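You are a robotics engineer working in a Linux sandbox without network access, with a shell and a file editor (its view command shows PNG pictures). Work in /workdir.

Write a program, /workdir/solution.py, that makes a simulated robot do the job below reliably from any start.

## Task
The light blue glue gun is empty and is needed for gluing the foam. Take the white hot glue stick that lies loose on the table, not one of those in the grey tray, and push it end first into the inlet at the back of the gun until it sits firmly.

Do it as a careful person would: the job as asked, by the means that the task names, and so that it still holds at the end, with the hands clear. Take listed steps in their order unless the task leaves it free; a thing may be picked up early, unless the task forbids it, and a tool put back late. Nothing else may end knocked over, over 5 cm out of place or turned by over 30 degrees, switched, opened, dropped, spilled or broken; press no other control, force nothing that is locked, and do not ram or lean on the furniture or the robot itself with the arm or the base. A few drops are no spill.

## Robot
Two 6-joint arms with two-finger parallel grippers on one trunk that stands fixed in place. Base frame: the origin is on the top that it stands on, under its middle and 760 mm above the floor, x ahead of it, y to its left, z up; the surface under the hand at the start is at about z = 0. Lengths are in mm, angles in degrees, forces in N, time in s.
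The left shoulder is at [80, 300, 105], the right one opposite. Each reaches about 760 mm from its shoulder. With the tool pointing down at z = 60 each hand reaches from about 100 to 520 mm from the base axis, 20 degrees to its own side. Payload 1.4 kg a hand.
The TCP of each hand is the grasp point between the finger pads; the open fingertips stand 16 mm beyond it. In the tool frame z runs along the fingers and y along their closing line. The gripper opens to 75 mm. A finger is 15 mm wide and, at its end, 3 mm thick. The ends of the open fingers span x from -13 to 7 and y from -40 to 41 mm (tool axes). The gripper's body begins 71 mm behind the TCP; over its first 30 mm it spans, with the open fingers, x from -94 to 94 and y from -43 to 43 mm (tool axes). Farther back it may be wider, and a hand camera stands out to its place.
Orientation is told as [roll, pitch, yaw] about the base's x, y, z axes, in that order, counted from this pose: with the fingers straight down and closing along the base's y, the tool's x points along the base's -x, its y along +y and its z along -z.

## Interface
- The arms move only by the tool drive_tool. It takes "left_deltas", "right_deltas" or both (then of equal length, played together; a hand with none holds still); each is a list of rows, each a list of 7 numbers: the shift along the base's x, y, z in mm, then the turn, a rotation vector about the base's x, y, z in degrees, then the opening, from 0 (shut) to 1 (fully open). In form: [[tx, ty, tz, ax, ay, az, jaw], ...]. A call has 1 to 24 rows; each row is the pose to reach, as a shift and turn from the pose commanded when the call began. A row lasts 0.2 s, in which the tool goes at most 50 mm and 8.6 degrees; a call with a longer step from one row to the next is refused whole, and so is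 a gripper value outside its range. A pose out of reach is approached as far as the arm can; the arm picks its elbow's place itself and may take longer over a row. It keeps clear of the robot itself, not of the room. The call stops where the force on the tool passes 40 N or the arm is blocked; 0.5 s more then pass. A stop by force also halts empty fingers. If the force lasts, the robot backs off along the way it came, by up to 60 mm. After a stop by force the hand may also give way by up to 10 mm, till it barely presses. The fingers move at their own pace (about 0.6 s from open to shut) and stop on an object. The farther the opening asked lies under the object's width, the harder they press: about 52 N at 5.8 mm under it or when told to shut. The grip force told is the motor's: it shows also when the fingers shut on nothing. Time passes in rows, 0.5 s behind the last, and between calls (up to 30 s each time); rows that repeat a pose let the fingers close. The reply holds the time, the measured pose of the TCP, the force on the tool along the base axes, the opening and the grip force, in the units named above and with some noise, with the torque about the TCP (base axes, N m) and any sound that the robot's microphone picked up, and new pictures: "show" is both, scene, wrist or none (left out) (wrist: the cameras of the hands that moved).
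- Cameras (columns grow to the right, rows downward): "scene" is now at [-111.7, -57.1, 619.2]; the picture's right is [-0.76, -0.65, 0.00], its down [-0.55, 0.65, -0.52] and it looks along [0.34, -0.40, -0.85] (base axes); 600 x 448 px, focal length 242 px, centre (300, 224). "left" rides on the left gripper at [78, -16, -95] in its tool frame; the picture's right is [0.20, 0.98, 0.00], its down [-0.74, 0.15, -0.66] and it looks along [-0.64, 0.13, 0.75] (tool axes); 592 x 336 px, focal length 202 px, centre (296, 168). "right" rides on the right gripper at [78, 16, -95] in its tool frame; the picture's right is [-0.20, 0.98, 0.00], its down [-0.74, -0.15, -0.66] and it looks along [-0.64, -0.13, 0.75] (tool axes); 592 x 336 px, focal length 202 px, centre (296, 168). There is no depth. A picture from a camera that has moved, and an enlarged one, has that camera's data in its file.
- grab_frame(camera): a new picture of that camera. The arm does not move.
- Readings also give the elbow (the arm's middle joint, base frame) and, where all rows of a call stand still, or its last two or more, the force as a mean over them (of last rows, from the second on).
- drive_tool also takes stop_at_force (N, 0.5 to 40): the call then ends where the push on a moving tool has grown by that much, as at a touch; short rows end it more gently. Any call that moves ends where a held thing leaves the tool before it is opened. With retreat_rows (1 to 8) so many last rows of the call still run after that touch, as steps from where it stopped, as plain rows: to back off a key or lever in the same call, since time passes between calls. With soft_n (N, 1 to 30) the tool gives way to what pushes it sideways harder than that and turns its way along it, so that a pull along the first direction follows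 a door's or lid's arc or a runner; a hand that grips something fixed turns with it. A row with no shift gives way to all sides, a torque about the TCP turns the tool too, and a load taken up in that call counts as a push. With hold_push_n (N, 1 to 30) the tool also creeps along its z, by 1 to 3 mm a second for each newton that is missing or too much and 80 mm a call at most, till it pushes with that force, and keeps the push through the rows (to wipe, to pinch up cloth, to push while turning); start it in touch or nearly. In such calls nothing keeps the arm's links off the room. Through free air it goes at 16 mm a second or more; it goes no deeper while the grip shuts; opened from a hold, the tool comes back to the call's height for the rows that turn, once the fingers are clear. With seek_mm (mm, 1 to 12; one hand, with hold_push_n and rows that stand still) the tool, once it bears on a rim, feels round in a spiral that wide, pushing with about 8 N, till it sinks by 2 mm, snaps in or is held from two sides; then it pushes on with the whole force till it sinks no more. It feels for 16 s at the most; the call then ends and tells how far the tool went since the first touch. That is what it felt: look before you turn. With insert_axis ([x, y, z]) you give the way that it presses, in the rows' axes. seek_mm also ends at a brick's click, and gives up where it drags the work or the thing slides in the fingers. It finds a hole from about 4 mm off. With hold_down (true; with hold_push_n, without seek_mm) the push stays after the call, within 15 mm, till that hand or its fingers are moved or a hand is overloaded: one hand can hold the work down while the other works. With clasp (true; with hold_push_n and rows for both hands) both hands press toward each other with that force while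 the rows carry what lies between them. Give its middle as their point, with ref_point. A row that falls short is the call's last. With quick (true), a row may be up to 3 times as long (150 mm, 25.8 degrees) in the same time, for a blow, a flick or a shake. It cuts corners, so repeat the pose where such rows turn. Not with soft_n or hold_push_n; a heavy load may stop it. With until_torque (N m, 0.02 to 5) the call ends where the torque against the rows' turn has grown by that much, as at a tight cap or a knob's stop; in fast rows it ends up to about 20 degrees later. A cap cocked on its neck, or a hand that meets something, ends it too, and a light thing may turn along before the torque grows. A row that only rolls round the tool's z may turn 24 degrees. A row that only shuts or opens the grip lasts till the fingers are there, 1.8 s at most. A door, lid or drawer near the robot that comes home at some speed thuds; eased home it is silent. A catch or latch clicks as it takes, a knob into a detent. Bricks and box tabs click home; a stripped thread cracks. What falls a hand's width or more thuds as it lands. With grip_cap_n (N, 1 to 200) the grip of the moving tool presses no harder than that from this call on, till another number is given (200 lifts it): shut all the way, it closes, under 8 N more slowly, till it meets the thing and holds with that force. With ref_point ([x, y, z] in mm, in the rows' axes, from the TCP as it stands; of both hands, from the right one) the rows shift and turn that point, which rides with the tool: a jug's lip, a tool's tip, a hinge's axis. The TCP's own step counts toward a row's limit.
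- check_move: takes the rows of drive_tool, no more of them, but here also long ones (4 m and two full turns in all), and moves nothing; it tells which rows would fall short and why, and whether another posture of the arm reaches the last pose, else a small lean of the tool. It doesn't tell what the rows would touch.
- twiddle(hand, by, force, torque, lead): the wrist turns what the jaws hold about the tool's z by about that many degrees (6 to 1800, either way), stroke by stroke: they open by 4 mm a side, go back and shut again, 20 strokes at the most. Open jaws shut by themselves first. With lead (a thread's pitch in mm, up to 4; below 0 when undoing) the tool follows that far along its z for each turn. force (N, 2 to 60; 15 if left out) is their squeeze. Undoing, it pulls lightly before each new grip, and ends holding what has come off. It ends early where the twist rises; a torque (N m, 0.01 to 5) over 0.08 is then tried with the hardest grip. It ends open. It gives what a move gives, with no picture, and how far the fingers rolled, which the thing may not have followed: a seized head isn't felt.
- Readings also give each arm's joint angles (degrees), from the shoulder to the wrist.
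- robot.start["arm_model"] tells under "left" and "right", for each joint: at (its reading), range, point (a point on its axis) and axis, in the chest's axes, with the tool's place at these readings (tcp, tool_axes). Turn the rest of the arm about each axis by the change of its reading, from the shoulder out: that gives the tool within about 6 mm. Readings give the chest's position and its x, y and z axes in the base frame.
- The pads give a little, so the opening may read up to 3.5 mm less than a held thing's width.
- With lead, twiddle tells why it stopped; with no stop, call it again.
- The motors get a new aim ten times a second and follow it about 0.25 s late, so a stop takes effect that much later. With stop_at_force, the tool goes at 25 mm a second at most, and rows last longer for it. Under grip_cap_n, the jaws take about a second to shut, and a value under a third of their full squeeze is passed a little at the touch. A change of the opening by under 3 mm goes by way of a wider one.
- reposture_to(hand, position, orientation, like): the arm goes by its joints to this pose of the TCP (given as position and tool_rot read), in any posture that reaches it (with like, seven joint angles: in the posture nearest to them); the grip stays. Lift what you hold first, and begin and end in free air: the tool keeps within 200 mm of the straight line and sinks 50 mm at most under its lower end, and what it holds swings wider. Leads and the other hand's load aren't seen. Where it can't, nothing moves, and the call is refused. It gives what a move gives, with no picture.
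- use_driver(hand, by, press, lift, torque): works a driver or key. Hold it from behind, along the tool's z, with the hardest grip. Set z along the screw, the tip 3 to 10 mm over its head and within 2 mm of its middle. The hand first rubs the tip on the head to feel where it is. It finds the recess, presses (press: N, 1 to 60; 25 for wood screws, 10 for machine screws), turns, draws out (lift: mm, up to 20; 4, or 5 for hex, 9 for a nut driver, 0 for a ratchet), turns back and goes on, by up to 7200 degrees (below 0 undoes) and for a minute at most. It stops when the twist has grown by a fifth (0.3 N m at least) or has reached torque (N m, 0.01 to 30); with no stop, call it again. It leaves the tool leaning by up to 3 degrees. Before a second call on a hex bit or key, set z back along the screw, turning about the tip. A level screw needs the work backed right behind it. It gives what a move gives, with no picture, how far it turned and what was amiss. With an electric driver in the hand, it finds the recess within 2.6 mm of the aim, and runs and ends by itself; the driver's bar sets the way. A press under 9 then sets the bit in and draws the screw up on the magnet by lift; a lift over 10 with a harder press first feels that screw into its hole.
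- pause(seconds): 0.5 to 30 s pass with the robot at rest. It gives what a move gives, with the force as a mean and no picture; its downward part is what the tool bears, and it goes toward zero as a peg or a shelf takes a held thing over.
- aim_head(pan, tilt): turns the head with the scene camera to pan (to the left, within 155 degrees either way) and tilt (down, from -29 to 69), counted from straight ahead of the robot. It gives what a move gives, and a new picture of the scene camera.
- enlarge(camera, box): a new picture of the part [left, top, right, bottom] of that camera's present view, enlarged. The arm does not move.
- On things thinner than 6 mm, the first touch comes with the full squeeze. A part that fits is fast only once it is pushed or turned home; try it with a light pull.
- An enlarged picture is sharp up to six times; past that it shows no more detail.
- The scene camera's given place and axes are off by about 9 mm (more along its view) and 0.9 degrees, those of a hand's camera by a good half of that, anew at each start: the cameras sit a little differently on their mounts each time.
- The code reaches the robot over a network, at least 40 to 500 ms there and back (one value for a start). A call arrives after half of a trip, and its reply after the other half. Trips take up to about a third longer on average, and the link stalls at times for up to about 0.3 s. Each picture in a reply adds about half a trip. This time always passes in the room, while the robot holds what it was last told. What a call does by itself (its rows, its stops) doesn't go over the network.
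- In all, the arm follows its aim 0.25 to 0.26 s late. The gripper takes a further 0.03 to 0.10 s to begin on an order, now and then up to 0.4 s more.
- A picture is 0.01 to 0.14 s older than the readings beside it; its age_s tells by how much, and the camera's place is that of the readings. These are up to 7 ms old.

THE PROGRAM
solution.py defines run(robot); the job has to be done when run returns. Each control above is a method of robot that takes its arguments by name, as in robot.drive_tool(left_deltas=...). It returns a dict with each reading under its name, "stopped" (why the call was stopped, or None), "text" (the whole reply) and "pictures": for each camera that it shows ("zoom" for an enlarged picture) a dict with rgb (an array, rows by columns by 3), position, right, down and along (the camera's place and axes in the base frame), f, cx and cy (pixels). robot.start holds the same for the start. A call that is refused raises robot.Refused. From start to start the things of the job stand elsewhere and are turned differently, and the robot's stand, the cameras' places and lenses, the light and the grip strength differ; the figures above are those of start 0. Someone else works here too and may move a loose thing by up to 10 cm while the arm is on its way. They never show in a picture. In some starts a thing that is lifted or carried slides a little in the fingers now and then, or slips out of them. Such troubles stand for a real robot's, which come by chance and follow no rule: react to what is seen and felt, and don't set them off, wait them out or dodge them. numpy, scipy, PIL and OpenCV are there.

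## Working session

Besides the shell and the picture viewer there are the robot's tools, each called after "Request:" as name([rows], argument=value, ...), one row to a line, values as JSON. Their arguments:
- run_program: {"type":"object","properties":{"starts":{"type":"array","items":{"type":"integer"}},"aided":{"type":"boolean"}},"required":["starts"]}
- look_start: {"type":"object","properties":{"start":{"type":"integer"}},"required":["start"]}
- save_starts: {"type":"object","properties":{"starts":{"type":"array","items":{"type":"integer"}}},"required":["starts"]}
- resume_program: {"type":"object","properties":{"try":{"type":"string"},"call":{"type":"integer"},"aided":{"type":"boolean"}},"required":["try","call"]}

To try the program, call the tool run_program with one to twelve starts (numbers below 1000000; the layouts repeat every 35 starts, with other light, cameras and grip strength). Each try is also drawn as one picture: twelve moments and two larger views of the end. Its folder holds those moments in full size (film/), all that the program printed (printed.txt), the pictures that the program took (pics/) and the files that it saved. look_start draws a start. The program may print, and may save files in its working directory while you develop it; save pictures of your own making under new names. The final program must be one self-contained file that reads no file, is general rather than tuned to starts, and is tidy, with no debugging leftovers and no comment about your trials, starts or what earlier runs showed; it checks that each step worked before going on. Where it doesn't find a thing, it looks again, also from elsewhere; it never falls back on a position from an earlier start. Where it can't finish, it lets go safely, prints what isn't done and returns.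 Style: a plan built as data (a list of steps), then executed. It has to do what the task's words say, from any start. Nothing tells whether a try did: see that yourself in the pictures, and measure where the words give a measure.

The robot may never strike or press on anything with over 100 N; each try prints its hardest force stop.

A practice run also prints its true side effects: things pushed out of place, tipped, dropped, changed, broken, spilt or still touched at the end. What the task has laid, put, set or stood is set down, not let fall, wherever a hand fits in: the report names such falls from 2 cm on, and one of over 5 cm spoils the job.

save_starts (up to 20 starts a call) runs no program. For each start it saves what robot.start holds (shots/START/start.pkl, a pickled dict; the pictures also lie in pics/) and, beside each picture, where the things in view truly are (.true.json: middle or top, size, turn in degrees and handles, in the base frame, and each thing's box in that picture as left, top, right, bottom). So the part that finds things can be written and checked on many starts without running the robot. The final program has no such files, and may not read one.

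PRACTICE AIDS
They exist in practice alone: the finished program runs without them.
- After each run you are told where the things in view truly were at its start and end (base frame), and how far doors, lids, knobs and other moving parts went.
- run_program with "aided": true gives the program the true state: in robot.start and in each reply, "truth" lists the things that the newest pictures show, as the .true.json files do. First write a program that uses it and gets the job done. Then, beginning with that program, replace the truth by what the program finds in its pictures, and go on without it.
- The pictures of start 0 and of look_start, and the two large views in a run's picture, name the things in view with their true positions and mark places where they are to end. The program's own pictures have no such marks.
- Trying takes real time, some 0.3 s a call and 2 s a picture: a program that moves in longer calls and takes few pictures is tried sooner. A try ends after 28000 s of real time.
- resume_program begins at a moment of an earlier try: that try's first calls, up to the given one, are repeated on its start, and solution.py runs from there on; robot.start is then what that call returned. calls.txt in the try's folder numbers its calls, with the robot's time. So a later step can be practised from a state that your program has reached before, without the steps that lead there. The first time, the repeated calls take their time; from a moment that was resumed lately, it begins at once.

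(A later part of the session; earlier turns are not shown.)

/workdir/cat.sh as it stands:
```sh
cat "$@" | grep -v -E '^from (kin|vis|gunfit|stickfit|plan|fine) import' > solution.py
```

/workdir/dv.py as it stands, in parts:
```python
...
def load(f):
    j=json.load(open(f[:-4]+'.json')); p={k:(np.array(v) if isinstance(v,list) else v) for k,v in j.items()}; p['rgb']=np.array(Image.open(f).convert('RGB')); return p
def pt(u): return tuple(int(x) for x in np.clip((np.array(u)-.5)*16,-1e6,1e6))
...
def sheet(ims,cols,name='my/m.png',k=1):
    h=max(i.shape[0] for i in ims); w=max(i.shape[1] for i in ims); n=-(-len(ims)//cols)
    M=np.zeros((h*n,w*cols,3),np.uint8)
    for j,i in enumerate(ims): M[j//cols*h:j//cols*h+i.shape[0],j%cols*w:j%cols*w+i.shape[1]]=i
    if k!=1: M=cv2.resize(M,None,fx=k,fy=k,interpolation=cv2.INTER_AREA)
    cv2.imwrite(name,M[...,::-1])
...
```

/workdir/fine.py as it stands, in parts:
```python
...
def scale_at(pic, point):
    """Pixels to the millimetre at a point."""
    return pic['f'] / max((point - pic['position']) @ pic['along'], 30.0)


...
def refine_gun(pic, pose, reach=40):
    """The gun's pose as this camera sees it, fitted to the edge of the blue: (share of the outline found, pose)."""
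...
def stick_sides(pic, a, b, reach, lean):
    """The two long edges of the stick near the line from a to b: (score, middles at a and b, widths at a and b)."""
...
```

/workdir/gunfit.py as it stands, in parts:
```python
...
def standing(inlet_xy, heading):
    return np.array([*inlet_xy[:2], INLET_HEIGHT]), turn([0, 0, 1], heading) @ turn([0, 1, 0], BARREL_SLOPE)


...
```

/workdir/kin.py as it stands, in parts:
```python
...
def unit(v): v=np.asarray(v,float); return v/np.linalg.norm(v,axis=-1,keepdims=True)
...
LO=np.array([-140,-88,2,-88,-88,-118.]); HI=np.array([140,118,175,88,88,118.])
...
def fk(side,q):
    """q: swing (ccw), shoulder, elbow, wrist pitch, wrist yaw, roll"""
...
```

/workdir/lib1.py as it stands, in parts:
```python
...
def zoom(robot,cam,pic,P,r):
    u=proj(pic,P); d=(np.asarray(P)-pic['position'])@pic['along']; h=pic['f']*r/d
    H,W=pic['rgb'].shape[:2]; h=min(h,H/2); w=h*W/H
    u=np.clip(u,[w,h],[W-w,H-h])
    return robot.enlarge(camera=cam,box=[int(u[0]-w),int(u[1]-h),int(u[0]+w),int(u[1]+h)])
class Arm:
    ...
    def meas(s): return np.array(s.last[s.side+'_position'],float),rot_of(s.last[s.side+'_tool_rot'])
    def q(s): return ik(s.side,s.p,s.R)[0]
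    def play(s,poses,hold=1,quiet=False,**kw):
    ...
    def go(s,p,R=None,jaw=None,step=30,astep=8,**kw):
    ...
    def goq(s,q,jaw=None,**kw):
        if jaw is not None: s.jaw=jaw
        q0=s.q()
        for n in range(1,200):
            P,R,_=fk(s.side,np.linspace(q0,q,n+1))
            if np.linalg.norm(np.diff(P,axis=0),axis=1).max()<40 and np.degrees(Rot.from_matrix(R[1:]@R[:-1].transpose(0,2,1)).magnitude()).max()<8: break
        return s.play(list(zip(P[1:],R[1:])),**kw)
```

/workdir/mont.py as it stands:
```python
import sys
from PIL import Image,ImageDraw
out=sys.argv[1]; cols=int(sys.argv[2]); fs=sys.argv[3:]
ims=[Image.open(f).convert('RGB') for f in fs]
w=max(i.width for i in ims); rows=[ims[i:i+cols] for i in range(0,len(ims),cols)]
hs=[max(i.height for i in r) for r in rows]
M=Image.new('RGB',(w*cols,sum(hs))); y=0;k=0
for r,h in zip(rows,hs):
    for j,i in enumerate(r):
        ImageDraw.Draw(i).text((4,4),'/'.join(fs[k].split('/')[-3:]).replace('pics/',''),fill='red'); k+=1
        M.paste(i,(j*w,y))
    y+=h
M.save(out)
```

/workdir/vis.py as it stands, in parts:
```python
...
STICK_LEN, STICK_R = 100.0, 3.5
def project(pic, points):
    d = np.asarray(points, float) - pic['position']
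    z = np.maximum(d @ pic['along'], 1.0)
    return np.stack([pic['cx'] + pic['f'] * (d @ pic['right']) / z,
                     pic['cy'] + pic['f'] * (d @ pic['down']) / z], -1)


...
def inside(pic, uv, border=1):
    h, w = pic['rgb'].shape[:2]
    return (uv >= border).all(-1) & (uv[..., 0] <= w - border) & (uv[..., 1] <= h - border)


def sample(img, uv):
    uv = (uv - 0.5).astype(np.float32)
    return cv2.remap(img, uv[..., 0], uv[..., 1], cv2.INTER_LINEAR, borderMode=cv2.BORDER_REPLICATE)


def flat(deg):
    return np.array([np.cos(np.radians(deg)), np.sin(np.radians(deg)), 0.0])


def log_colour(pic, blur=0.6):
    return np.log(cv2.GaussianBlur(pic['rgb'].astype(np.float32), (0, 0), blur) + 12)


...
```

View /workdir/my/m.png

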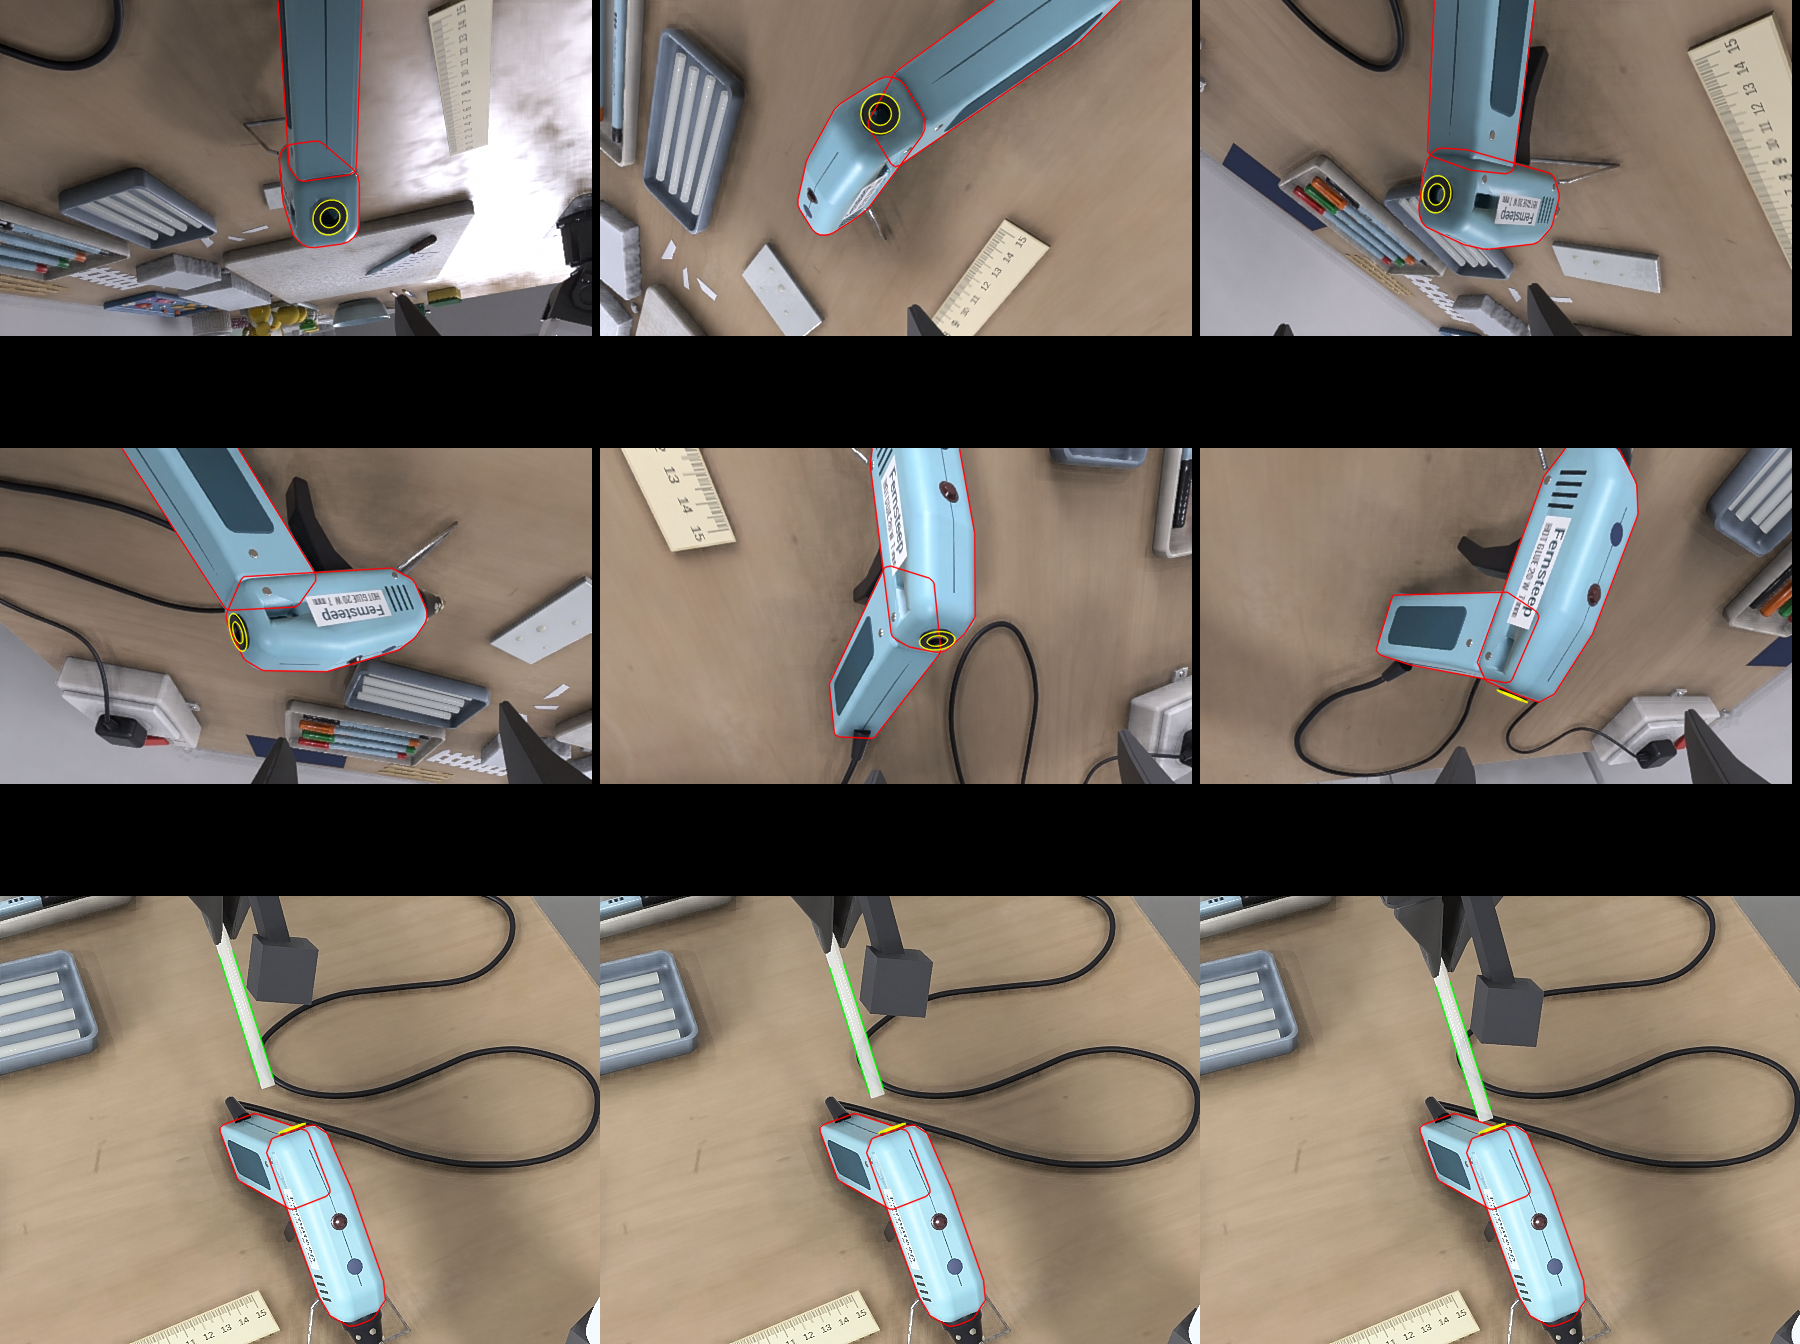

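```bash
cd /workdir
cat >> fine.py <<'E'


def stick_end(pic, body, end, reach):
    """How far beyond the expected end the stick really ends, along the line from its body to that end."""
    way = unit(end - body)
    view = unit(end - pic['position'])
    side = unit(np.cross(way, view))
    s, t = np.arange(-reach - 8, reach + 8, 0.25), np.arange(-5.5, 5.6, 0.5)
    uv = project(pic, end + s[:, None, None] * way + t[None, :, None] * side)
    strip = sample(log_colour(pic, 0.7), uv)
    strip = 2 * strip[..., 2] - strip[..., 0]
    step = lambda a, b: np.tanh(np.abs(a - b) / 0.12)
    smooth = ndi.uniform_filter1d(strip, 5, axis=0)
    sides = np.minimum(step(smooth[:, 2], smooth[:, 6]), step(smooth[:, -3], smooth[:, -7]))
    core = strip[:, 7:-7]
    across = np.tanh(np.abs(ndi.gaussian_filter1d(core, 2, axis=0, order=1)) * 5 / 0.3).mean(1)
    before, after = (ndi.uniform_filter1d(np.roll(sides, k), 24) for k in (18, -18))
    score = (before - after + across) * (np.abs(s) <= reach) * inside(pic, uv[:, 11], 4)
    i = score.argmax()
    return float(score[i] / 2), s[i] - STICK_R * abs(way @ view) * 0.85


def crossing(views, line):
    """The stick's line in the gun's frame from views (eye, two points on the stick), near an expected line."""
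    found = []
    for p in line:
        rows, values = [[0.01, 0], [0, 0.01]], [0, 0]
        for eye, (a, b) in views:
            n = unit(np.cross(a - eye, b - eye))
            rows.append(n[1:])
            values.append(n @ (eye - p))
        found.append(p + [0, *np.linalg.lstsq(np.array(rows), np.array(values), rcond=None)[0]])
    return np.array(found)
E
cat > ex7.py <<'E'
def save(name,x): pickle.dump(x,open(name+'.pkl','wb'))
def T(r,name):
    c=[t for t in r['truth'] if t['name']==name]
    if name=='hot glue stick': c=sorted(c,key=lambda t:-t['centre'][2])
    return c[0] if c else None
def brief(r): print('   ',[l for l in r['text'].split('\n') if not l.startswith(('left_','chest','head','right_','right joints','time'))])
def side_view(target,want):
    rng=np.random.default_rng(0); q=rng.uniform(LO+8,HI-8,(300000,6)); q[:,0]=rng.uniform(-90,-10,len(q)); p,R,_=fk('left',q)
    cam=p+R@[78,-16,-95]; d=target-cam; dist=np.linalg.norm(d,axis=1); dt=np.einsum('nij,ni->nj',R,d)
    z=dt@[-.64,.13,.75]; u=202*(dt@[.2,.98,0])/z; v=202*(dt@[-.74,.15,-.66])/z
    low=np.min([(p+R@c)[:,2] for c in ([0,0,16],[-95,45,-65],[-95,-45,-65],[96,-16,-105])],0)
    ok=(z>0)&(abs(u)<150)&(v>-100)&(v<-40)&(low>90)&(np.linalg.norm(p-target,axis=1)>150)&(np.linalg.norm(p[:,:2],axis=1)>200)
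    cost=np.where(ok,dist/300+3*np.linalg.norm(unit(d)-want,axis=1)+abs(q[:,4:]).sum(1)/300,99); i=cost.argmin(); print(q[i].round(),cam[i].round(),cost[i]); return q[i]
class Eyes:
    def __init__(s,robot,gun): s.robot=robot; s.gun={'scene':gun,'left':gun}; s.full={}; s.n=0
    def look(s,line,reach):
        views=[]; ends=[]
        for cam in('scene','left'):
            if cam not in s.full: s.full[cam]=s.robot.grab_frame(camera=cam)['pictures'][cam]
            g=s.gun[cam]; r=zoom(s.robot,cam,s.full[cam],g[0]+g[1]@[10,0,-15],100 if s.n==0 else 80); pic=r['pictures']['zoom']
            sh,g=refine_gun(pic,g,45 if s.n==0 else 10); s.gun[cam]=g
            L=g[0]+line@g[1].T; tip=L[0]; w=unit(L[0]-L[1]); a=tip-w*max(6,line[0,0]+6)
            sc,m,wd=stick_sides(pic,a,L[1],reach,8); views.append(((pic['position']-g[0])@g[1],(m-g[0])@g[1]))
            ends.append((pic,g,round(sh,2),round(sc,2),wd.round(1)))
        line=crossing(views,line); es=[]
        for pic,g,*_ in ends:
            L=g[0]+line@g[1].T; es.append(stick_end(pic,L[1],L[0],12))
        s.n+=1
        st,gu=T(r,'hot glue stick'),T(r,'glue gun')
        print('  see',[e[2:] for e in ends],line.round(2).tolist(),np.round(es,1).tolist(),'| true',st['centre'],gu['centre'],gu['yaw'],gu['tilt'])
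        return line,es
def run(robot):
    A=Arm(robot,'right'); A.jaw=0; B=Arm(robot,'left')
    gun=standing([260,-199.3],-177); ax=gun[1][:,0]
    B.goq(side_view(gun[0],unit([0,-1,-.2])),hold=3)
    E=Eyes(robot,gun); line=np.array([[-22.,0,0],[-85,0,0]])
    def move(line,x,gain=1,turn_too=True):
        p,R=A.meas(); w=unit(line[0]-line[1]); rv=gun[1]@np.cross(w,[1,0,0])*turn_too; dR=Rot.from_rotvec(rv*gain).as_matrix()
        lever=R@[78,0,41]; shift=gun[1]@(([x,0,0]-line[0])*[1,gain,gain])
        A.go(A.p+shift+lever-dR@lever,dR@A.R,hold=3,step=3)
        p2,R2=A.meas(); d=(p2+R2@[78,0,41]-p-lever)@gun[1]; print('    asked',(shift@gun[1]).round(1),'read',d.round(1)); return line+d
    for k,x in enumerate((-12,-6,-4,-3,-3,-2)):
        line,es=E.look(line,15 if k==0 else 6); line[0]+=unit(line[0]-line[1])*max(es)[1]
        line=move(line,x,turn_too=k<3); line[1]=line[0]+unit(line[1]-line[0])*62
    for k in range(8):
        line,es=E.look(line,6)
        line=move(line,line[0,0]+(4 if k<2 else 7),turn_too=False); brief(A.last)
    E.look(line,6)
E
sh cat.sh kin.py lib1.py vis.py gunfit.py fine.py ex7.py
```

```text
(no output)
```

Request:
resume_program(try="012_start61", call=18, aided=true)

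```text
start 61: the program ran to its end; ended at 70 s after 47 calls; force stops 0; side effects: glue stick is still touched; picture: runs/014_start61/film.png
truly, at the start (base frame, mm): hot glue stick middle [240.0, -391.0, 3.0], turned -178.0 degrees; glue gun inlet top [227.0, -201.0, 69.0], turned 30.0 degrees; bamboo board middle [361.0, 284.0, 8.0], turned -97.0 degrees; card fence middle [300.0, 300.0, 16.0], turned -126.0 degrees; felt pen middle [301.0, 237.0, 21.0], turned -37.0 degrees; long foam slab middle [565.0, 270.0, 11.0], turned -96.0 degrees; foam crumb middle [545.0, 398.0, 3.0], turned -25.0 degrees; pen cap middle [254.0, 174.0, 22.0], turned -37.0 degrees; foam crumb middle [508.0, 152.0, 3.0], turned -75.0 degrees; craft chick middle [581.0, 436.0, 38.0], turned -104.0 degrees; small foam block middle [538.0, 85.0, 11.0], turned -81.0 degrees; card offcut middle [438.0, 45.0, 0.0], turned -70.0 degrees; foam egg middle [552.0, 515.0, 27.0], turned -160.0 degrees; card offcut middle [410.0, 36.0, 0.0], turned 0.0 degrees; foam wing middle [660.0, 346.0, 5.0], turned -110.0 degrees; foam wing middle [667.0, 311.0, 5.0], turned 75.0 degrees
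truly, at the end (base frame, mm): hot glue stick middle [256.0, -196.0, 115.0], turned 67.0 degrees; glue gun inlet top [179.0, -202.0, 69.0], turned 33.0 degrees; drip tile middle [330.0, -25.0, 3.0], turned -107.0 degrees; glue gun middle [197.0, -201.0, 53.0], turned -174.0 degrees; hot glue stick middle [430.0, -85.0, 7.0], turned -5.0 degrees; glue gun trigger middle [189.0, -201.0, 29.0], turned to -0.0 degrees (shut 0.0, open 24.0); hot glue stick middle [446.0, -87.0, 7.0], turned -4.0 degrees; card offcut middle [410.0, 36.0, 0.0], turned 0.0 degrees; glue stick tray middle [455.0, -85.0, 8.0], turned -94.0 degrees; ruler middle [212.0, -90.0, 1.0], turned -87.0 degrees; hot glue stick middle [462.0, -85.0, 7.0], turned -3.0 degrees; hot glue stick middle [478.0, -87.0, 7.0], turned -5.0 degrees; card offcut middle [438.0, 45.0, 0.0], turned -70.0 degrees; card offcut middle [466.0, 36.0, 0.0], turned 70.0 degrees; glue gun cord middle [355.0, -330.0, 6.0]; felt pen middle [541.0, -109.0, 9.0], turned 179.0 degrees
truly, parts that move: glue gun trigger turns from 0 (shut) to 24 (open) degrees: -0 at the start, -0 to -0 on the way, -0 at the end; wire stand turns from 0 (shut) to 125 (open) degrees: -0 at the start, -0 to -0 on the way, -0 at the end
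cmd [ 313.3 -194.1  155.7] err [4.  2.7 0.6] [ 0.8 -0.9  0.3] F [4.0, 0.5, 1.5] gap 5.1 t 53.2
    asked [ 4.  -0.1  2.1] read [0.4 0.  0.1]
    []
  see [(0.93, 1.0, array([7.2, 7.1])), (0.93, 0.55, array([5.1, 6.8]))] [[1.78, 0.2, -2.5], [-60.22, -0.72, -1.44]] [[0.9, -0.0], [0.7, -0.2]] | true [300.0, -197.0, 120.0] [245.0, -200.0, 53.0] -177.0 0
r cmd [ 306.2 -194.3  153.6] err [9.1 4.  1.8] [ 0.8 -2.3  0.2] F [3.5, 1.5, 3.6] gap 5.1 t 55.9
    asked [ 7.  -0.2  2.5] read [ 1.7 -1.3 -1.7]
    []
  see [(0.93, 1.0, array([7.1, 7.1])), (0.95, 0.53, array([5.2, 6.6]))] [[3.53, -0.03, -3.31], [-58.47, -1.11, -2.01]] [[0.8, -2.0], [0.7, -2.2]] | true [299.0, -196.0, 119.0] [244.0, -200.0, 53.0] -177.0 0
r cmd [ 298.6 -194.7  152.2] err [8.  3.5 0.9] [ 0.8 -1.9  0.2] F [3.9, 0.6, 1.7] gap 5.1 t 58.5
    asked [7.  0.  3.3] read [8.5 0.5 3.9]
    []
  see [(0.93, 1.0, array([7.1, 7.1])), (0.88, 0.52, array([5.7, 6.1]))] [[12.05, 0.91, -4.39], [-49.94, 0.24, -4.1]] [[0.8, -10.1], [0.7, -12.2]] | true [290.0, -197.0, 118.0] [233.0, -200.0, 53.0] -176.0 0
r cmd [ 290.3 -194.3  151.6] err [7.5 2.6 2.2] [ 0.8 -1.6  0.3] F [3.1, 1.1, 2.1] gap 5.1 t 61.1
    asked [ 7.  -0.9  4.4] read [6.8 0.2 6.2]
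    []
  see [(0.94, 1.0, array([7.1, 7.1])), (0.88, 0.52, array([5.7, 5.8]))] [[18.85, 1.31, -3.19], [-43.15, 0.95, -3.05]] [[0.2, -12.4], [0.3, -12.7]] | true [281.0, -198.0, 118.0] [224.0, -200.0, 53.0] -176.0 0
r cmd [ 282.7 -193.3  150.1] err [6.5 3.1 1.7] [ 0.8 -1.5  0.3] F [2.4, 0.7, 1.6] gap 5.1 t 63.8
    asked [ 7.  -1.3  3.2] read [ 8.1 -1.9  3.5]
    []
  see [(0.93, 1.0, array([7.1, 7.1])), (0.88, 0.5, array([5.8, 5.7]))] [[26.93, 0.87, -3.23], [-35.07, 0.78, -4.72]] [[0.1, -7.1], [0.2, -3.1]] | true [272.0, -196.0, 117.0] [214.0, -200.0, 53.0] -175.0 0
r cmd [ 275.1 -192.9  148.6] err [7.4 3.6 1.2] [ 0.8 -1.4  0.3] F [2.4, 0.1, 1.8] gap 5.1 t 66.4
    asked [ 7.  -0.9  3.2] read [ 6.6 -1.2  2.4]
    []
  see [(0.92, 0.99, array([7. , 7.2])), (0.9, 0.47, array([5.7, 5.6]))] [[33.51, 0.34, -4.73], [-28.49, 0.37, -6.71]] [[0.0, 1.1], [0.3, -13.1]] | true [265.0, -196.0, 115.0] [206.0, -200.0, 53.0] -175.0 0
r cmd [ 266.7 -193.   148.3] err [6.9 3.8 0.9] [ 0.9 -1.6  0.2] F [3.7, -0.1, 2.8] gap 5.1 t 69.1
    asked [ 7.  -0.3  4.7] read [ 7.5 -0.8  4.4]
    []
  see [(0.92, 0.97, array([7. , 7.1])), (0.85, 0.43, array([5.6, 5.6]))] [[41.0, 0.03, -4.63], [-21.0, 0.17, -6.7]] [[0.0, -6.0], [0.0, -10.0]] | true [256.0, -196.0, 115.0] [197.0, -201.0, 53.0] -174.0 0
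```

```bash
cd /workdir && head -30 runs/014_start61/printed.txt | cut -c1-260; python3 mont.py my/m.png 3 $(ls runs/014_start61/pics/*zoom.png | sed -n '1p;2p;3p;12p;13p;15p')
```

```text
[-45.   8. 113.   9. -21.   0.] [260.  41. 111.] 1.2517568343442302
l cmd [332.7 -59.6 111. ] err [ 1.4 -0.9 -1. ] [0.4 0.3 0.4] F [2.4, -2.6, 1.0] gap 75.0 t 33.9
  see [(0.88, 1.0, array([7.1, 7.1])), (0.94, 0.73, array([6.2, 7.1]))] [[-22.0, -2.94, -3.69], [-85.0, -0.71, -3.41]] [[0.9, -0.6], [0.3, -10.8]] | true [322.0, -195.0, 133.0] [245.0, -200.0, 53.0] -177.0 0
r cmd [ 329.8 -192.6  165.1] err [-0.9  0.5 -0.5] [ 0.8  0.1 -0.3] F [3.2, 1.5, 1.9] gap 5.1 t 37.1
    asked [10.6  2.9  3.7] read [11.5  1.2  3.9]
  see [(0.96, 0.99, array([7.1, 7.1])), (0.94, 0.68, array([5.8, 6.9]))] [[-11.02, -1.5, -0.03], [-72.98, -0.46, -0.18]] [[0.8, -0.9], [0.5, 11.9]] | true [311.0, -196.0, 129.0] [245.0, -200.0, 53.0] -177.0 0
r cmd [ 324.8 -192.9  161.8] err [-0.3  1.4 -1.2] [ 1.   0.3 -0.3] F [2.9, 0.2, 0.3] gap 5.1 t 39.5
    asked [5.9 1.5 0. ] read [ 5.9  0.5 -0.5]
  see [(0.96, 1.0, array([7.1, 7.1])), (0.95, 0.63, array([5.6, 6.9]))] [[-6.0, -0.98, -0.27], [-67.99, -0.9, -0.71]] [[0.7, -0.4], [0.5, 5.0]] | true [306.0, -196.0, 125.0] [245.0, -200.0, 53.0] -177.0 0
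r cmd [ 322.4 -193.8  161.1] err [ 0.   1.6 -1.3] [ 0.7  0.2 -0.2] F [2.6, 1.0, 1.5] gap 5.1 t 41.7
    asked [2.4 1.  0.3] read [ 2.1  1.1 -0.2]
  see [(0.96, 1.0, array([7.2, 7.1])), (0.95, 0.61, array([5.5, 6.8]))] [[-4.31, -0.16, -0.23], [-66.3, -0.51, -0.12]] [[0.8, 0.3], [0.5, 5.7]] | true [304.0, -197.0, 124.0] [245.0, -200.0, 53.0] -177.0 0
r cmd [ 321.4 -194.1  160.7] err [-0.5  2.  -0.9] [ 0.7  0.2 -0.2] F [2.8, 0.2, 0.3] gap 5.1 t 43.9
    asked [1.  0.2 0.2] read [ 1.2 -0.2  0.9]
  see [(0.96, 1.0, array([7.2, 7.1])), (0.94, 0.59, array([5.2, 6.8]))] [[-2.78, 0.3, 0.49], [-64.77, -0.07, 0.46]] [[0.8, -0.2], [0.5, 4.2]] | true [303.0, -197.0, 124.0] [245.0, -200.0, 53.0] -177.0 0
r cmd [ 321.7 -193.7  160.3] err [-0.4  2.4 -0.1] [0.7 0.1 0. ] F [-0.9, -1.3, -1.2] gap 5.1 t 46.1
    asked [-0.  -0.3 -0.5] read [-0.6 -0.6 -0.1]
  see [(0.95, 1.0, array([7.2, 7.1])), (0.96, 0.6, array([5.4, 6.8]))] [[-3.58, -0.22, 0.54], [-65.58, -0.78, 0.75]] [[0.7, 0.1], [0.5, 4.9]] | true [303.0, -196.0, 124.0] [245.0, -200.0, 53.0] -177.0 0
r cmd [ 320.8 -194.   159. ] err [-0.7  2.2  0. ] [0.7 0.1 0. ] F [2.4, 0.6, 1.6] gap 5.1 t 48.3
    asked [ 1.5  0.2 -0.5] read [ 1.7  0.4 -0.3]
  see [(0.95, 1.0, array([7.2, 7.1])), (0.96, 0.58, array([5.3, 6.8]))] [[-1.82, 0.14, 0.27], [-63.82, -0.5, 0.45]] [[0.8, 0.6], [0.5, 0.9]] | true [302.0, -197.0, 123.0] [245.0, -200.0, 53.0] -177.0 0
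r cmd [ 317.8 -194.   156.4] err [ 0.6  2.6 -0.7] [ 0.8 -0.2  0.2] F [2.4, 0.6, 2.6] gap 5.1 t 50.8
    asked [ 4.  -0.1 -0.3] read [ 3.2 -0.3 -2.1]
    []
  see [(0.94, 1.0, array([7.1, 7.1])), (0.91, 0.56, array([5.3, 6.7]))] [[1.41, 0.13, -2.07], [-60.59, -0.73, -1.77]] [[0.9, 0.3], [0.7, 0.6]] | true [301.0, -197.0, 120.0] [245.0, -200.0, 53.0] -177.0 0
r cmd [ 313.3 -194.1  155.7] err [4.  2.7 0.6] [ 0.8 -0.9  0.3] F [4.0, 0.5, 1.5] gap 5.1 t 53.2
    asked [ 4.  -0.1  2.1] read [0.4 0.  0.1]
    []
  see [(0.93, 1.0, array([7.2, 7.1])), (0.93, 0.55, array([5.1, 6.8]))] [[1.78, 0.2, -2.5], [-60.22, -0.72, -1.44]] [[0.9, -0.0], [0.7, -0.2]] | true [300.0, -197.0, 120.0] [245.0, -200.0, 53.0] -177.0 0
r cmd [ 306.2 -194.3  153.6] err [9.1 4.  1.8] [ 0.8 -2.3  0.2] F [3.5, 1.5, 3.6] gap 5.1 t 55.9
```

View /workdir/my/m.png

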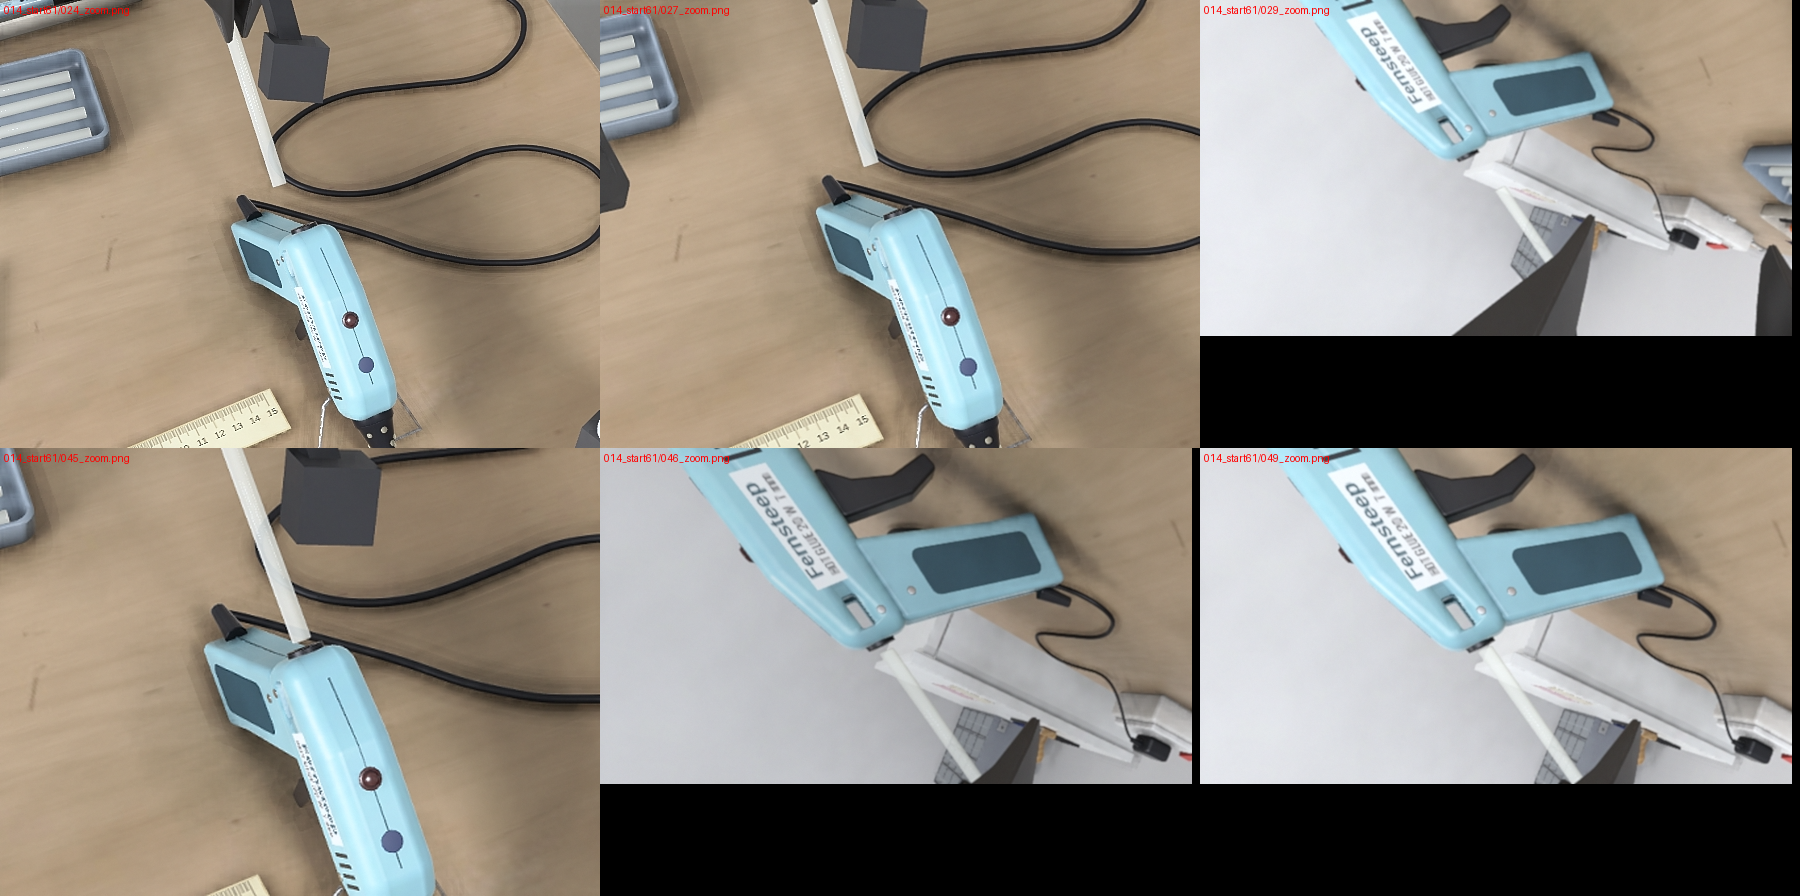

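```bash
cd /workdir && cat > t.py <<'E'
from dv import *
pics,cams,c,G=pickle.load(open('my/ba0.pkl','rb'))
ims=[]
g0=standing(np.array([282,-194])-15.1*flat(68)[:2],68)
L=[(p,g0) for p in pics[:6]]+[(load(f'runs/014_start61/pics/{n}_zoom.png'),standing([260,-199.3],-177)) for n in('051','052','054','055','057','058') if glob.glob(f'runs/014_start61/pics/{n}_zoom.png')]
for p,g0 in L[:12]:
    s,g=refine_gun(p,g0); u=project(p,g[0]); k=18/scale_at(p,g[0])
    q=dict(p,f=p['f']*k,cx=(p['cx']-u[0])*k+200,cy=(p['cy']-u[1])*k+200)
    M=np.array([[k,0,200-(u[0]-.5)*k-.5],[0,k,200-(u[1]-.5)*k-.5]]); im=cv2.warpAffine(p['rgb'],M,(400,400),flags=cv2.INTER_CUBIC); q['rgb']=im
    im=(255*(im/255.)**.55).astype(np.uint8); a=np.radians(np.arange(0,360,30))
    for r in(4,7):
        for x in project(q,g[0]+np.stack([0*a,r*np.cos(a),r*np.sin(a)],1)@g[1].T): cv2.circle(im,pt(x),24,(255,0,0),-1,cv2.LINE_AA,4)
    ims.append(im)
sheet(ims,4)
E
ls runs/014_start61/pics | grep zoom.png | tr '\n' ' '; python3 t.py
```

```text
024_zoom.png 027_zoom.png 029_zoom.png 031_zoom.png 032_zoom.png 035_zoom.png 036_zoom.png 038_zoom.png 039_zoom.png 041_zoom.png 042_zoom.png 045_zoom.png 046_zoom.png 048_zoom.png 049_zoom.png 051_zoom.png 052_zoom.png 055_zoom.png 056_zoom.png 058_zoom.png 059_zoom.png 062_zoom.png 063_zoom.png 065_zoom.png 066_zoom.png 069_zoom.png 070_zoom.png 072_zoom.png 073_zoom.png 076_zoom.png 077_zoom.png 
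```

View /workdir/my/m.png

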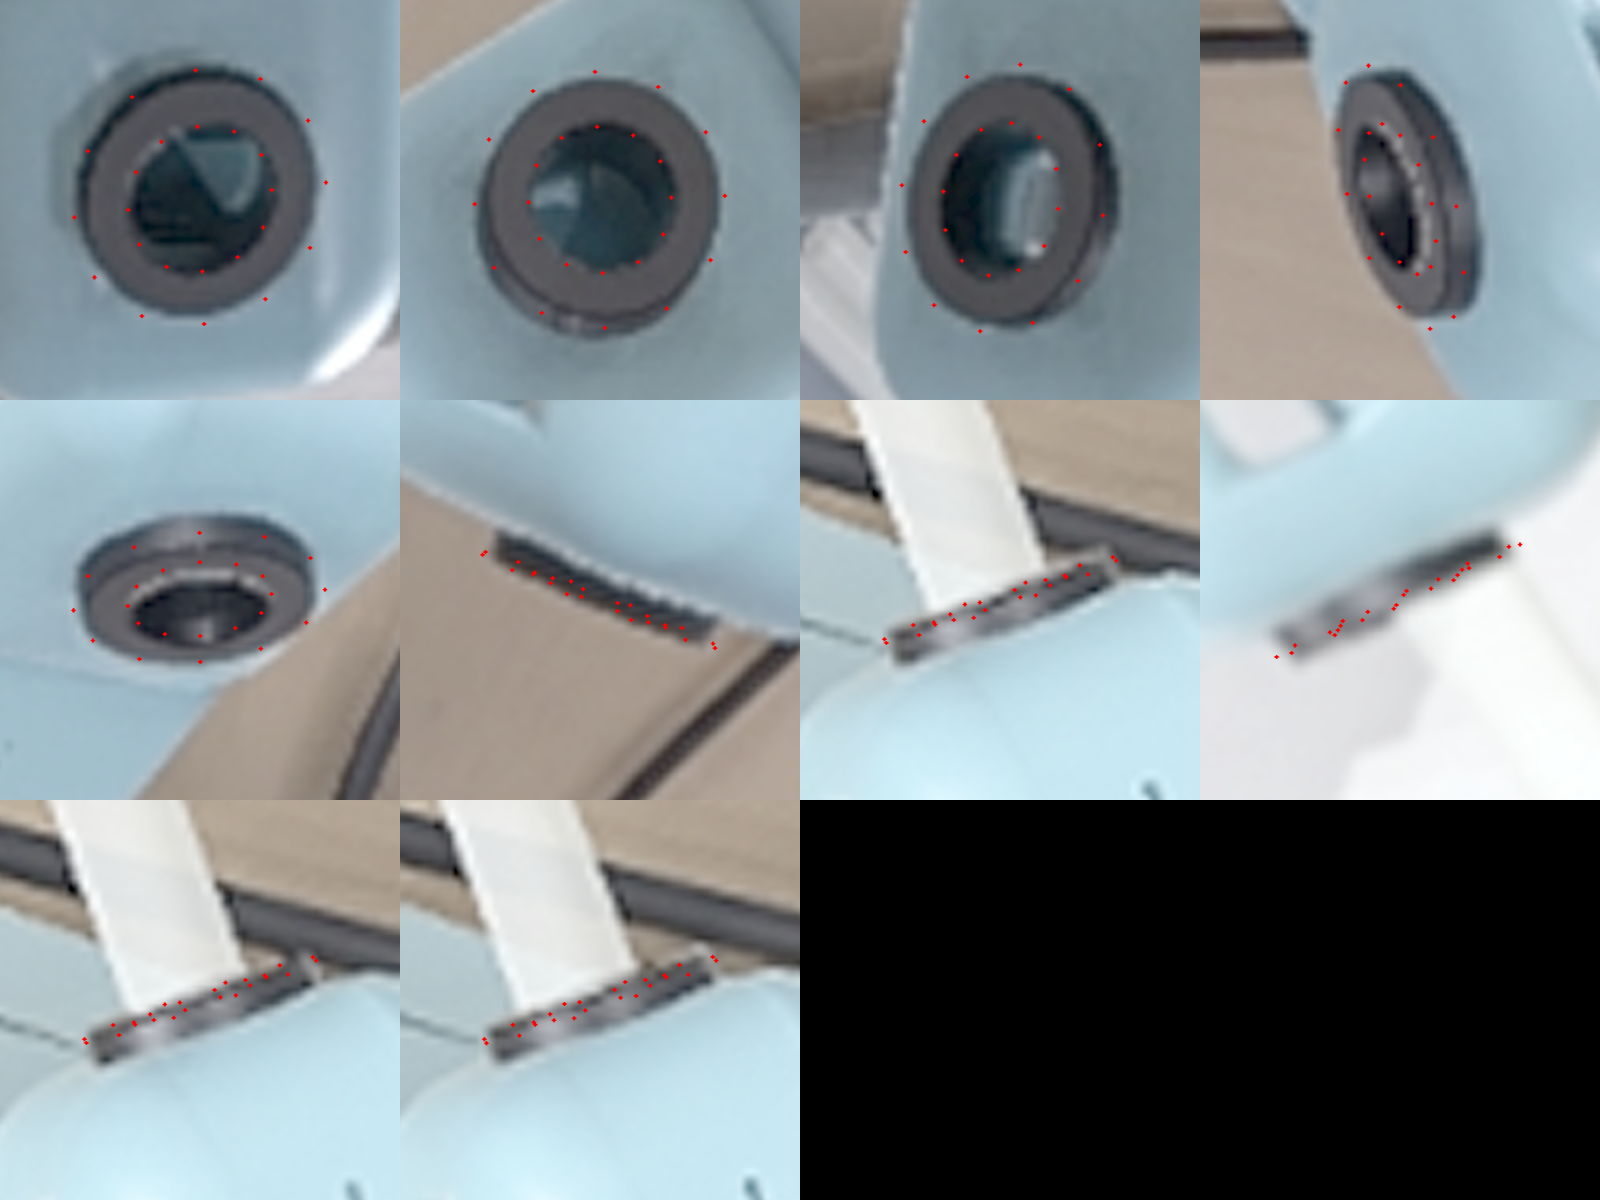

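```bash
cd /workdir
python3 - <<'E'
s=open('ex7.py').read()
s=s[:s.index('def run(robot)')]+'''def run(robot):
    A=Arm(robot,'right'); A.jaw=0; B=Arm(robot,'left')
    gun=standing([260,-199.3],-177); ax=gun[1][:,0]
    B.goq(side_view(gun[0],unit([0,-1,-.6])),hold=3)
    E=Eyes(robot,gun); line=np.array([[-22.,0,0],[-85,0,0]])
    tip=lambda: (lambda p,R:p+R@[78,0,41])(*A.meas())
    def move(line,x,turn_too=True,back=14):
        t0=tip(); p,R=A.meas(); w=unit(line[0]-line[1]); rv=gun[1]@np.cross(w,[1,0,0])*turn_too; dR=Rot.from_rotvec(rv).as_matrix()
        lever=R@[78,0,41]; shift=gun[1]@([x,0,0]-line[0]); p1,R1=A.p+shift+lever-dR@lever,dR@A.R
        A.play([(p1-ax*b,R1) for b in (back/2,back,back,back*.7,back*.45,back*.25,back*.1,0)],hold=2)
        d=(tip()-t0)@gun[1]; print('    asked',(shift@gun[1]).round(1),'read',d.round(1)); return line+d
    for k,x in enumerate((-12,-6,-3,-3,-3,-3)):
        line,es=E.look(line,15 if k==0 else 6); line[0]+=unit(line[0]-line[1])*es[0][1]
        line=move(line,x,turn_too=k<2); line[1]=line[0]+unit(line[1]-line[0])*62
    for k in range(9):
        line,es=E.look(line,6); t0=tip()
        A.go(A.p+ax*6,step=1.5,hold=2); d=(tip()-t0)@gun[1]; print('    read',d.round(1)); line=line+d
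    E.look(line,6)
'''
open('ex7.py','w').write(s)
E
sh cat.sh kin.py lib1.py vis.py gunfit.py fine.py ex7.py
```

```text
(no output)
```

Request:
resume_program(try="012_start61", call=18, aided=true)

```text
start 61: the program ran to its end; ended at 82 s after 50 calls; force stops 0; side effects: glue stick is still touched; picture: runs/015_start61/film.png
truly, at the start (base frame, mm): hot glue stick middle [240.0, -391.0, 3.0], turned -178.0 degrees; glue gun inlet top [227.0, -201.0, 69.0], turned 30.0 degrees; bamboo board middle [361.0, 284.0, 8.0], turned -97.0 degrees; card fence middle [300.0, 300.0, 16.0], turned -126.0 degrees; felt pen middle [301.0, 237.0, 21.0], turned -37.0 degrees; long foam slab middle [565.0, 270.0, 11.0], turned -96.0 degrees; foam crumb middle [545.0, 398.0, 3.0], turned -25.0 degrees; pen cap middle [254.0, 174.0, 22.0], turned -37.0 degrees; foam crumb middle [508.0, 152.0, 3.0], turned -75.0 degrees; craft chick middle [581.0, 436.0, 38.0], turned -104.0 degrees; small foam block middle [538.0, 85.0, 11.0], turned -81.0 degrees; card offcut middle [438.0, 45.0, 0.0], turned -70.0 degrees; foam egg middle [552.0, 515.0, 27.0], turned -160.0 degrees; card offcut middle [410.0, 36.0, 0.0], turned 0.0 degrees; foam wing middle [660.0, 346.0, 5.0], turned -110.0 degrees; foam wing middle [667.0, 311.0, 5.0], turned 75.0 degrees
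truly, at the end (base frame, mm): hot glue stick middle [275.0, -199.0, 101.0], turned 66.0 degrees; glue gun inlet top [227.0, -201.0, 69.0], turned 30.0 degrees; glue gun middle [245.0, -200.0, 53.0], turned -177.0 degrees; glue gun trigger middle [237.0, -200.0, 29.0], turned to -0.0 degrees (shut 0.0, open 24.0); drip tile middle [330.0, -25.0, 3.0], turned -107.0 degrees; hot glue stick middle [430.0, -85.0, 7.0], turned -5.0 degrees; ruler middle [212.0, -90.0, 1.0], turned -87.0 degrees; glue gun cord middle [358.0, -328.0, 6.0]; hot glue stick middle [446.0, -87.0, 7.0], turned -4.0 degrees; glue stick tray middle [455.0, -85.0, 8.0], turned -94.0 degrees; hot glue stick middle [462.0, -85.0, 7.0], turned -3.0 degrees; card offcut middle [410.0, 36.0, 0.0], turned 0.0 degrees; hot glue stick middle [478.0, -87.0, 7.0], turned -5.0 degrees; card offcut middle [438.0, 45.0, 0.0], turned -70.0 degrees; card offcut middle [466.0, 36.0, 0.0], turned 70.0 degrees; felt pen middle [541.0, -109.0, 9.0], turned 179.0 degrees
truly, parts that move: glue gun trigger turns from 0 (shut) to 24 (open) degrees: -0 at the start, -0 to -0 on the way, -0 at the end; wire stand turns from 0 (shut) to 125 (open) degrees: -0 at the start, -0 to -0 on the way, -0 at the end
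 5.2 -1.1  1.1]
  see [(0.93, 1.0, array([7.2, 7.1])), (0.88, 0.99, array([7.3, 7.1]))] [[8.36, -0.0, -0.07], [-53.64, -0.34, 0.1]] [[0.8, -6.7], [0.9, -4.9]] | true [301.0, -197.0, 122.0] [245.0, -200.0, 53.0] -177.0 0
r cmd [ 314.3 -194.7  154.3] err [0.2 2.4 0.7] [0.7 0.4 0.2] F [2.6, 0.7, 0.7] gap 5.1 t 64.2
    read [ 5.6 -0.2  0.3]
  see [(0.94, 1.0, array([7.2, 7.1])), (0.88, 1.0, array([7.3, 7.2]))] [[13.92, -0.03, 0.25], [-48.08, -0.45, 0.58]] [[0.9, -12.3], [0.9, -10.4]] | true [296.0, -197.0, 119.0] [245.0, -200.0, 53.0] -177.0 0
r cmd [ 309.4 -195.   150.8] err [-0.2  2.1 -0.7] [0.6 0.5 0.2] F [2.0, 0.6, 0.5] gap 5.1 t 67.0
    read [ 7.2  0.4 -0.7]
  see [(0.94, 1.0, array([7.2, 7.1])), (0.87, 1.0, array([7.2, 7.3]))] [[21.13, 0.56, -0.07], [-40.87, -0.01, -0.18]] [[0.1, 11.7], [0.3, -13.3]] | true [291.0, -198.0, 114.0] [245.0, -200.0, 53.0] -177.0 0
r cmd [ 304.6 -195.2  147.2] err [0.6 2.1 0.9] [0.8 0.3 0.3] F [3.3, 0.9, 0.4] gap 5.1 t 69.8
    read [ 4.4 -0.2  0.4]
  see [(0.93, 1.0, array([7.2, 7.1])), (0.88, 1.0, array([7.2, 7.4]))] [[25.51, 0.57, 0.04], [-36.49, 0.1, 0.35]] [[0.1, 8.9], [0.3, -2.3]] | true [287.0, -198.0, 112.0] [245.0, -200.0, 53.0] -177.0 0
r cmd [ 299.7 -195.5  143.7] err [ 0.8  1.5 -0.3] [0.8 0.4 0.1] F [1.9, 0.6, 1.4] gap 5.1 t 72.6
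    read [ 6.6  0.4 -0.9]
  see [(0.94, 1.0, array([7.2, 7.1])), (0.88, 1.0, array([7.2, 7.5]))] [[32.13, 0.57, -0.24], [-29.87, 0.23, -0.15]] [[0.1, 0.4], [0.1, -12.6]] | true [282.0, -198.0, 108.0] [245.0, -200.0, 53.0] -177.0 0
r cmd [ 294.9 -195.7  140.2] err [1.4 2.2 0.2] [0.7 0.4 0.2] F [2.3, 0.0, 0.4] gap 5.1 t 75.5
    read [ 5.1 -0.4  0. ]
  see [(0.92, 1.0, array([7.2, 7.1])), (0.88, 1.0, array([7.3, 7.3]))] [[37.26, 0.33, 0.4], [-24.74, 0.12, -0.33]] [[0.1, -5.3], [0.1, -13.4]] | true [278.0, -198.0, 105.0] [245.0, -200.0, 53.0] -177.0 0
r cmd [ 290.  -196.   136.6] err [3.7 2.4 1.4] [ 0.8 -0.4  0.1] F [2.8, 0.6, 2.7] gap 5.1 t 78.3
    read [ 3.4 -0.2 -1.6]
  see [(0.88, 1.0, array([7.2, 7.2])), (0.89, 1.0, array([7.4, 7.3]))] [[40.61, 0.32, 0.44], [-21.39, 0.17, -0.7]] [[0.2, 11.7], [0.3, -13.4]] | true [276.0, -199.0, 103.0] [245.0, -200.0, 53.0] -177.0 0
r cmd [ 285.2 -196.2  133.1] err [7.4 2.8 1.7] [ 1.1 -1.5  0.1] F [4.8, 0.6, 4.2] gap 5.1 t 81.1
    read [ 2.5 -0.6 -3.8]
  see [(0.84, 1.0, array([7.2, 7.2])), (0.88, 1.0, array([7.4, 7.4]))] [[43.1, 0.19, 2.05], [-18.9, 0.2, -1.55]] [[0.2, 9.5], [0.1, -5.9]] | true [275.0, -199.0, 101.0] [245.0, -200.0, 53.0] -177.0 0
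```

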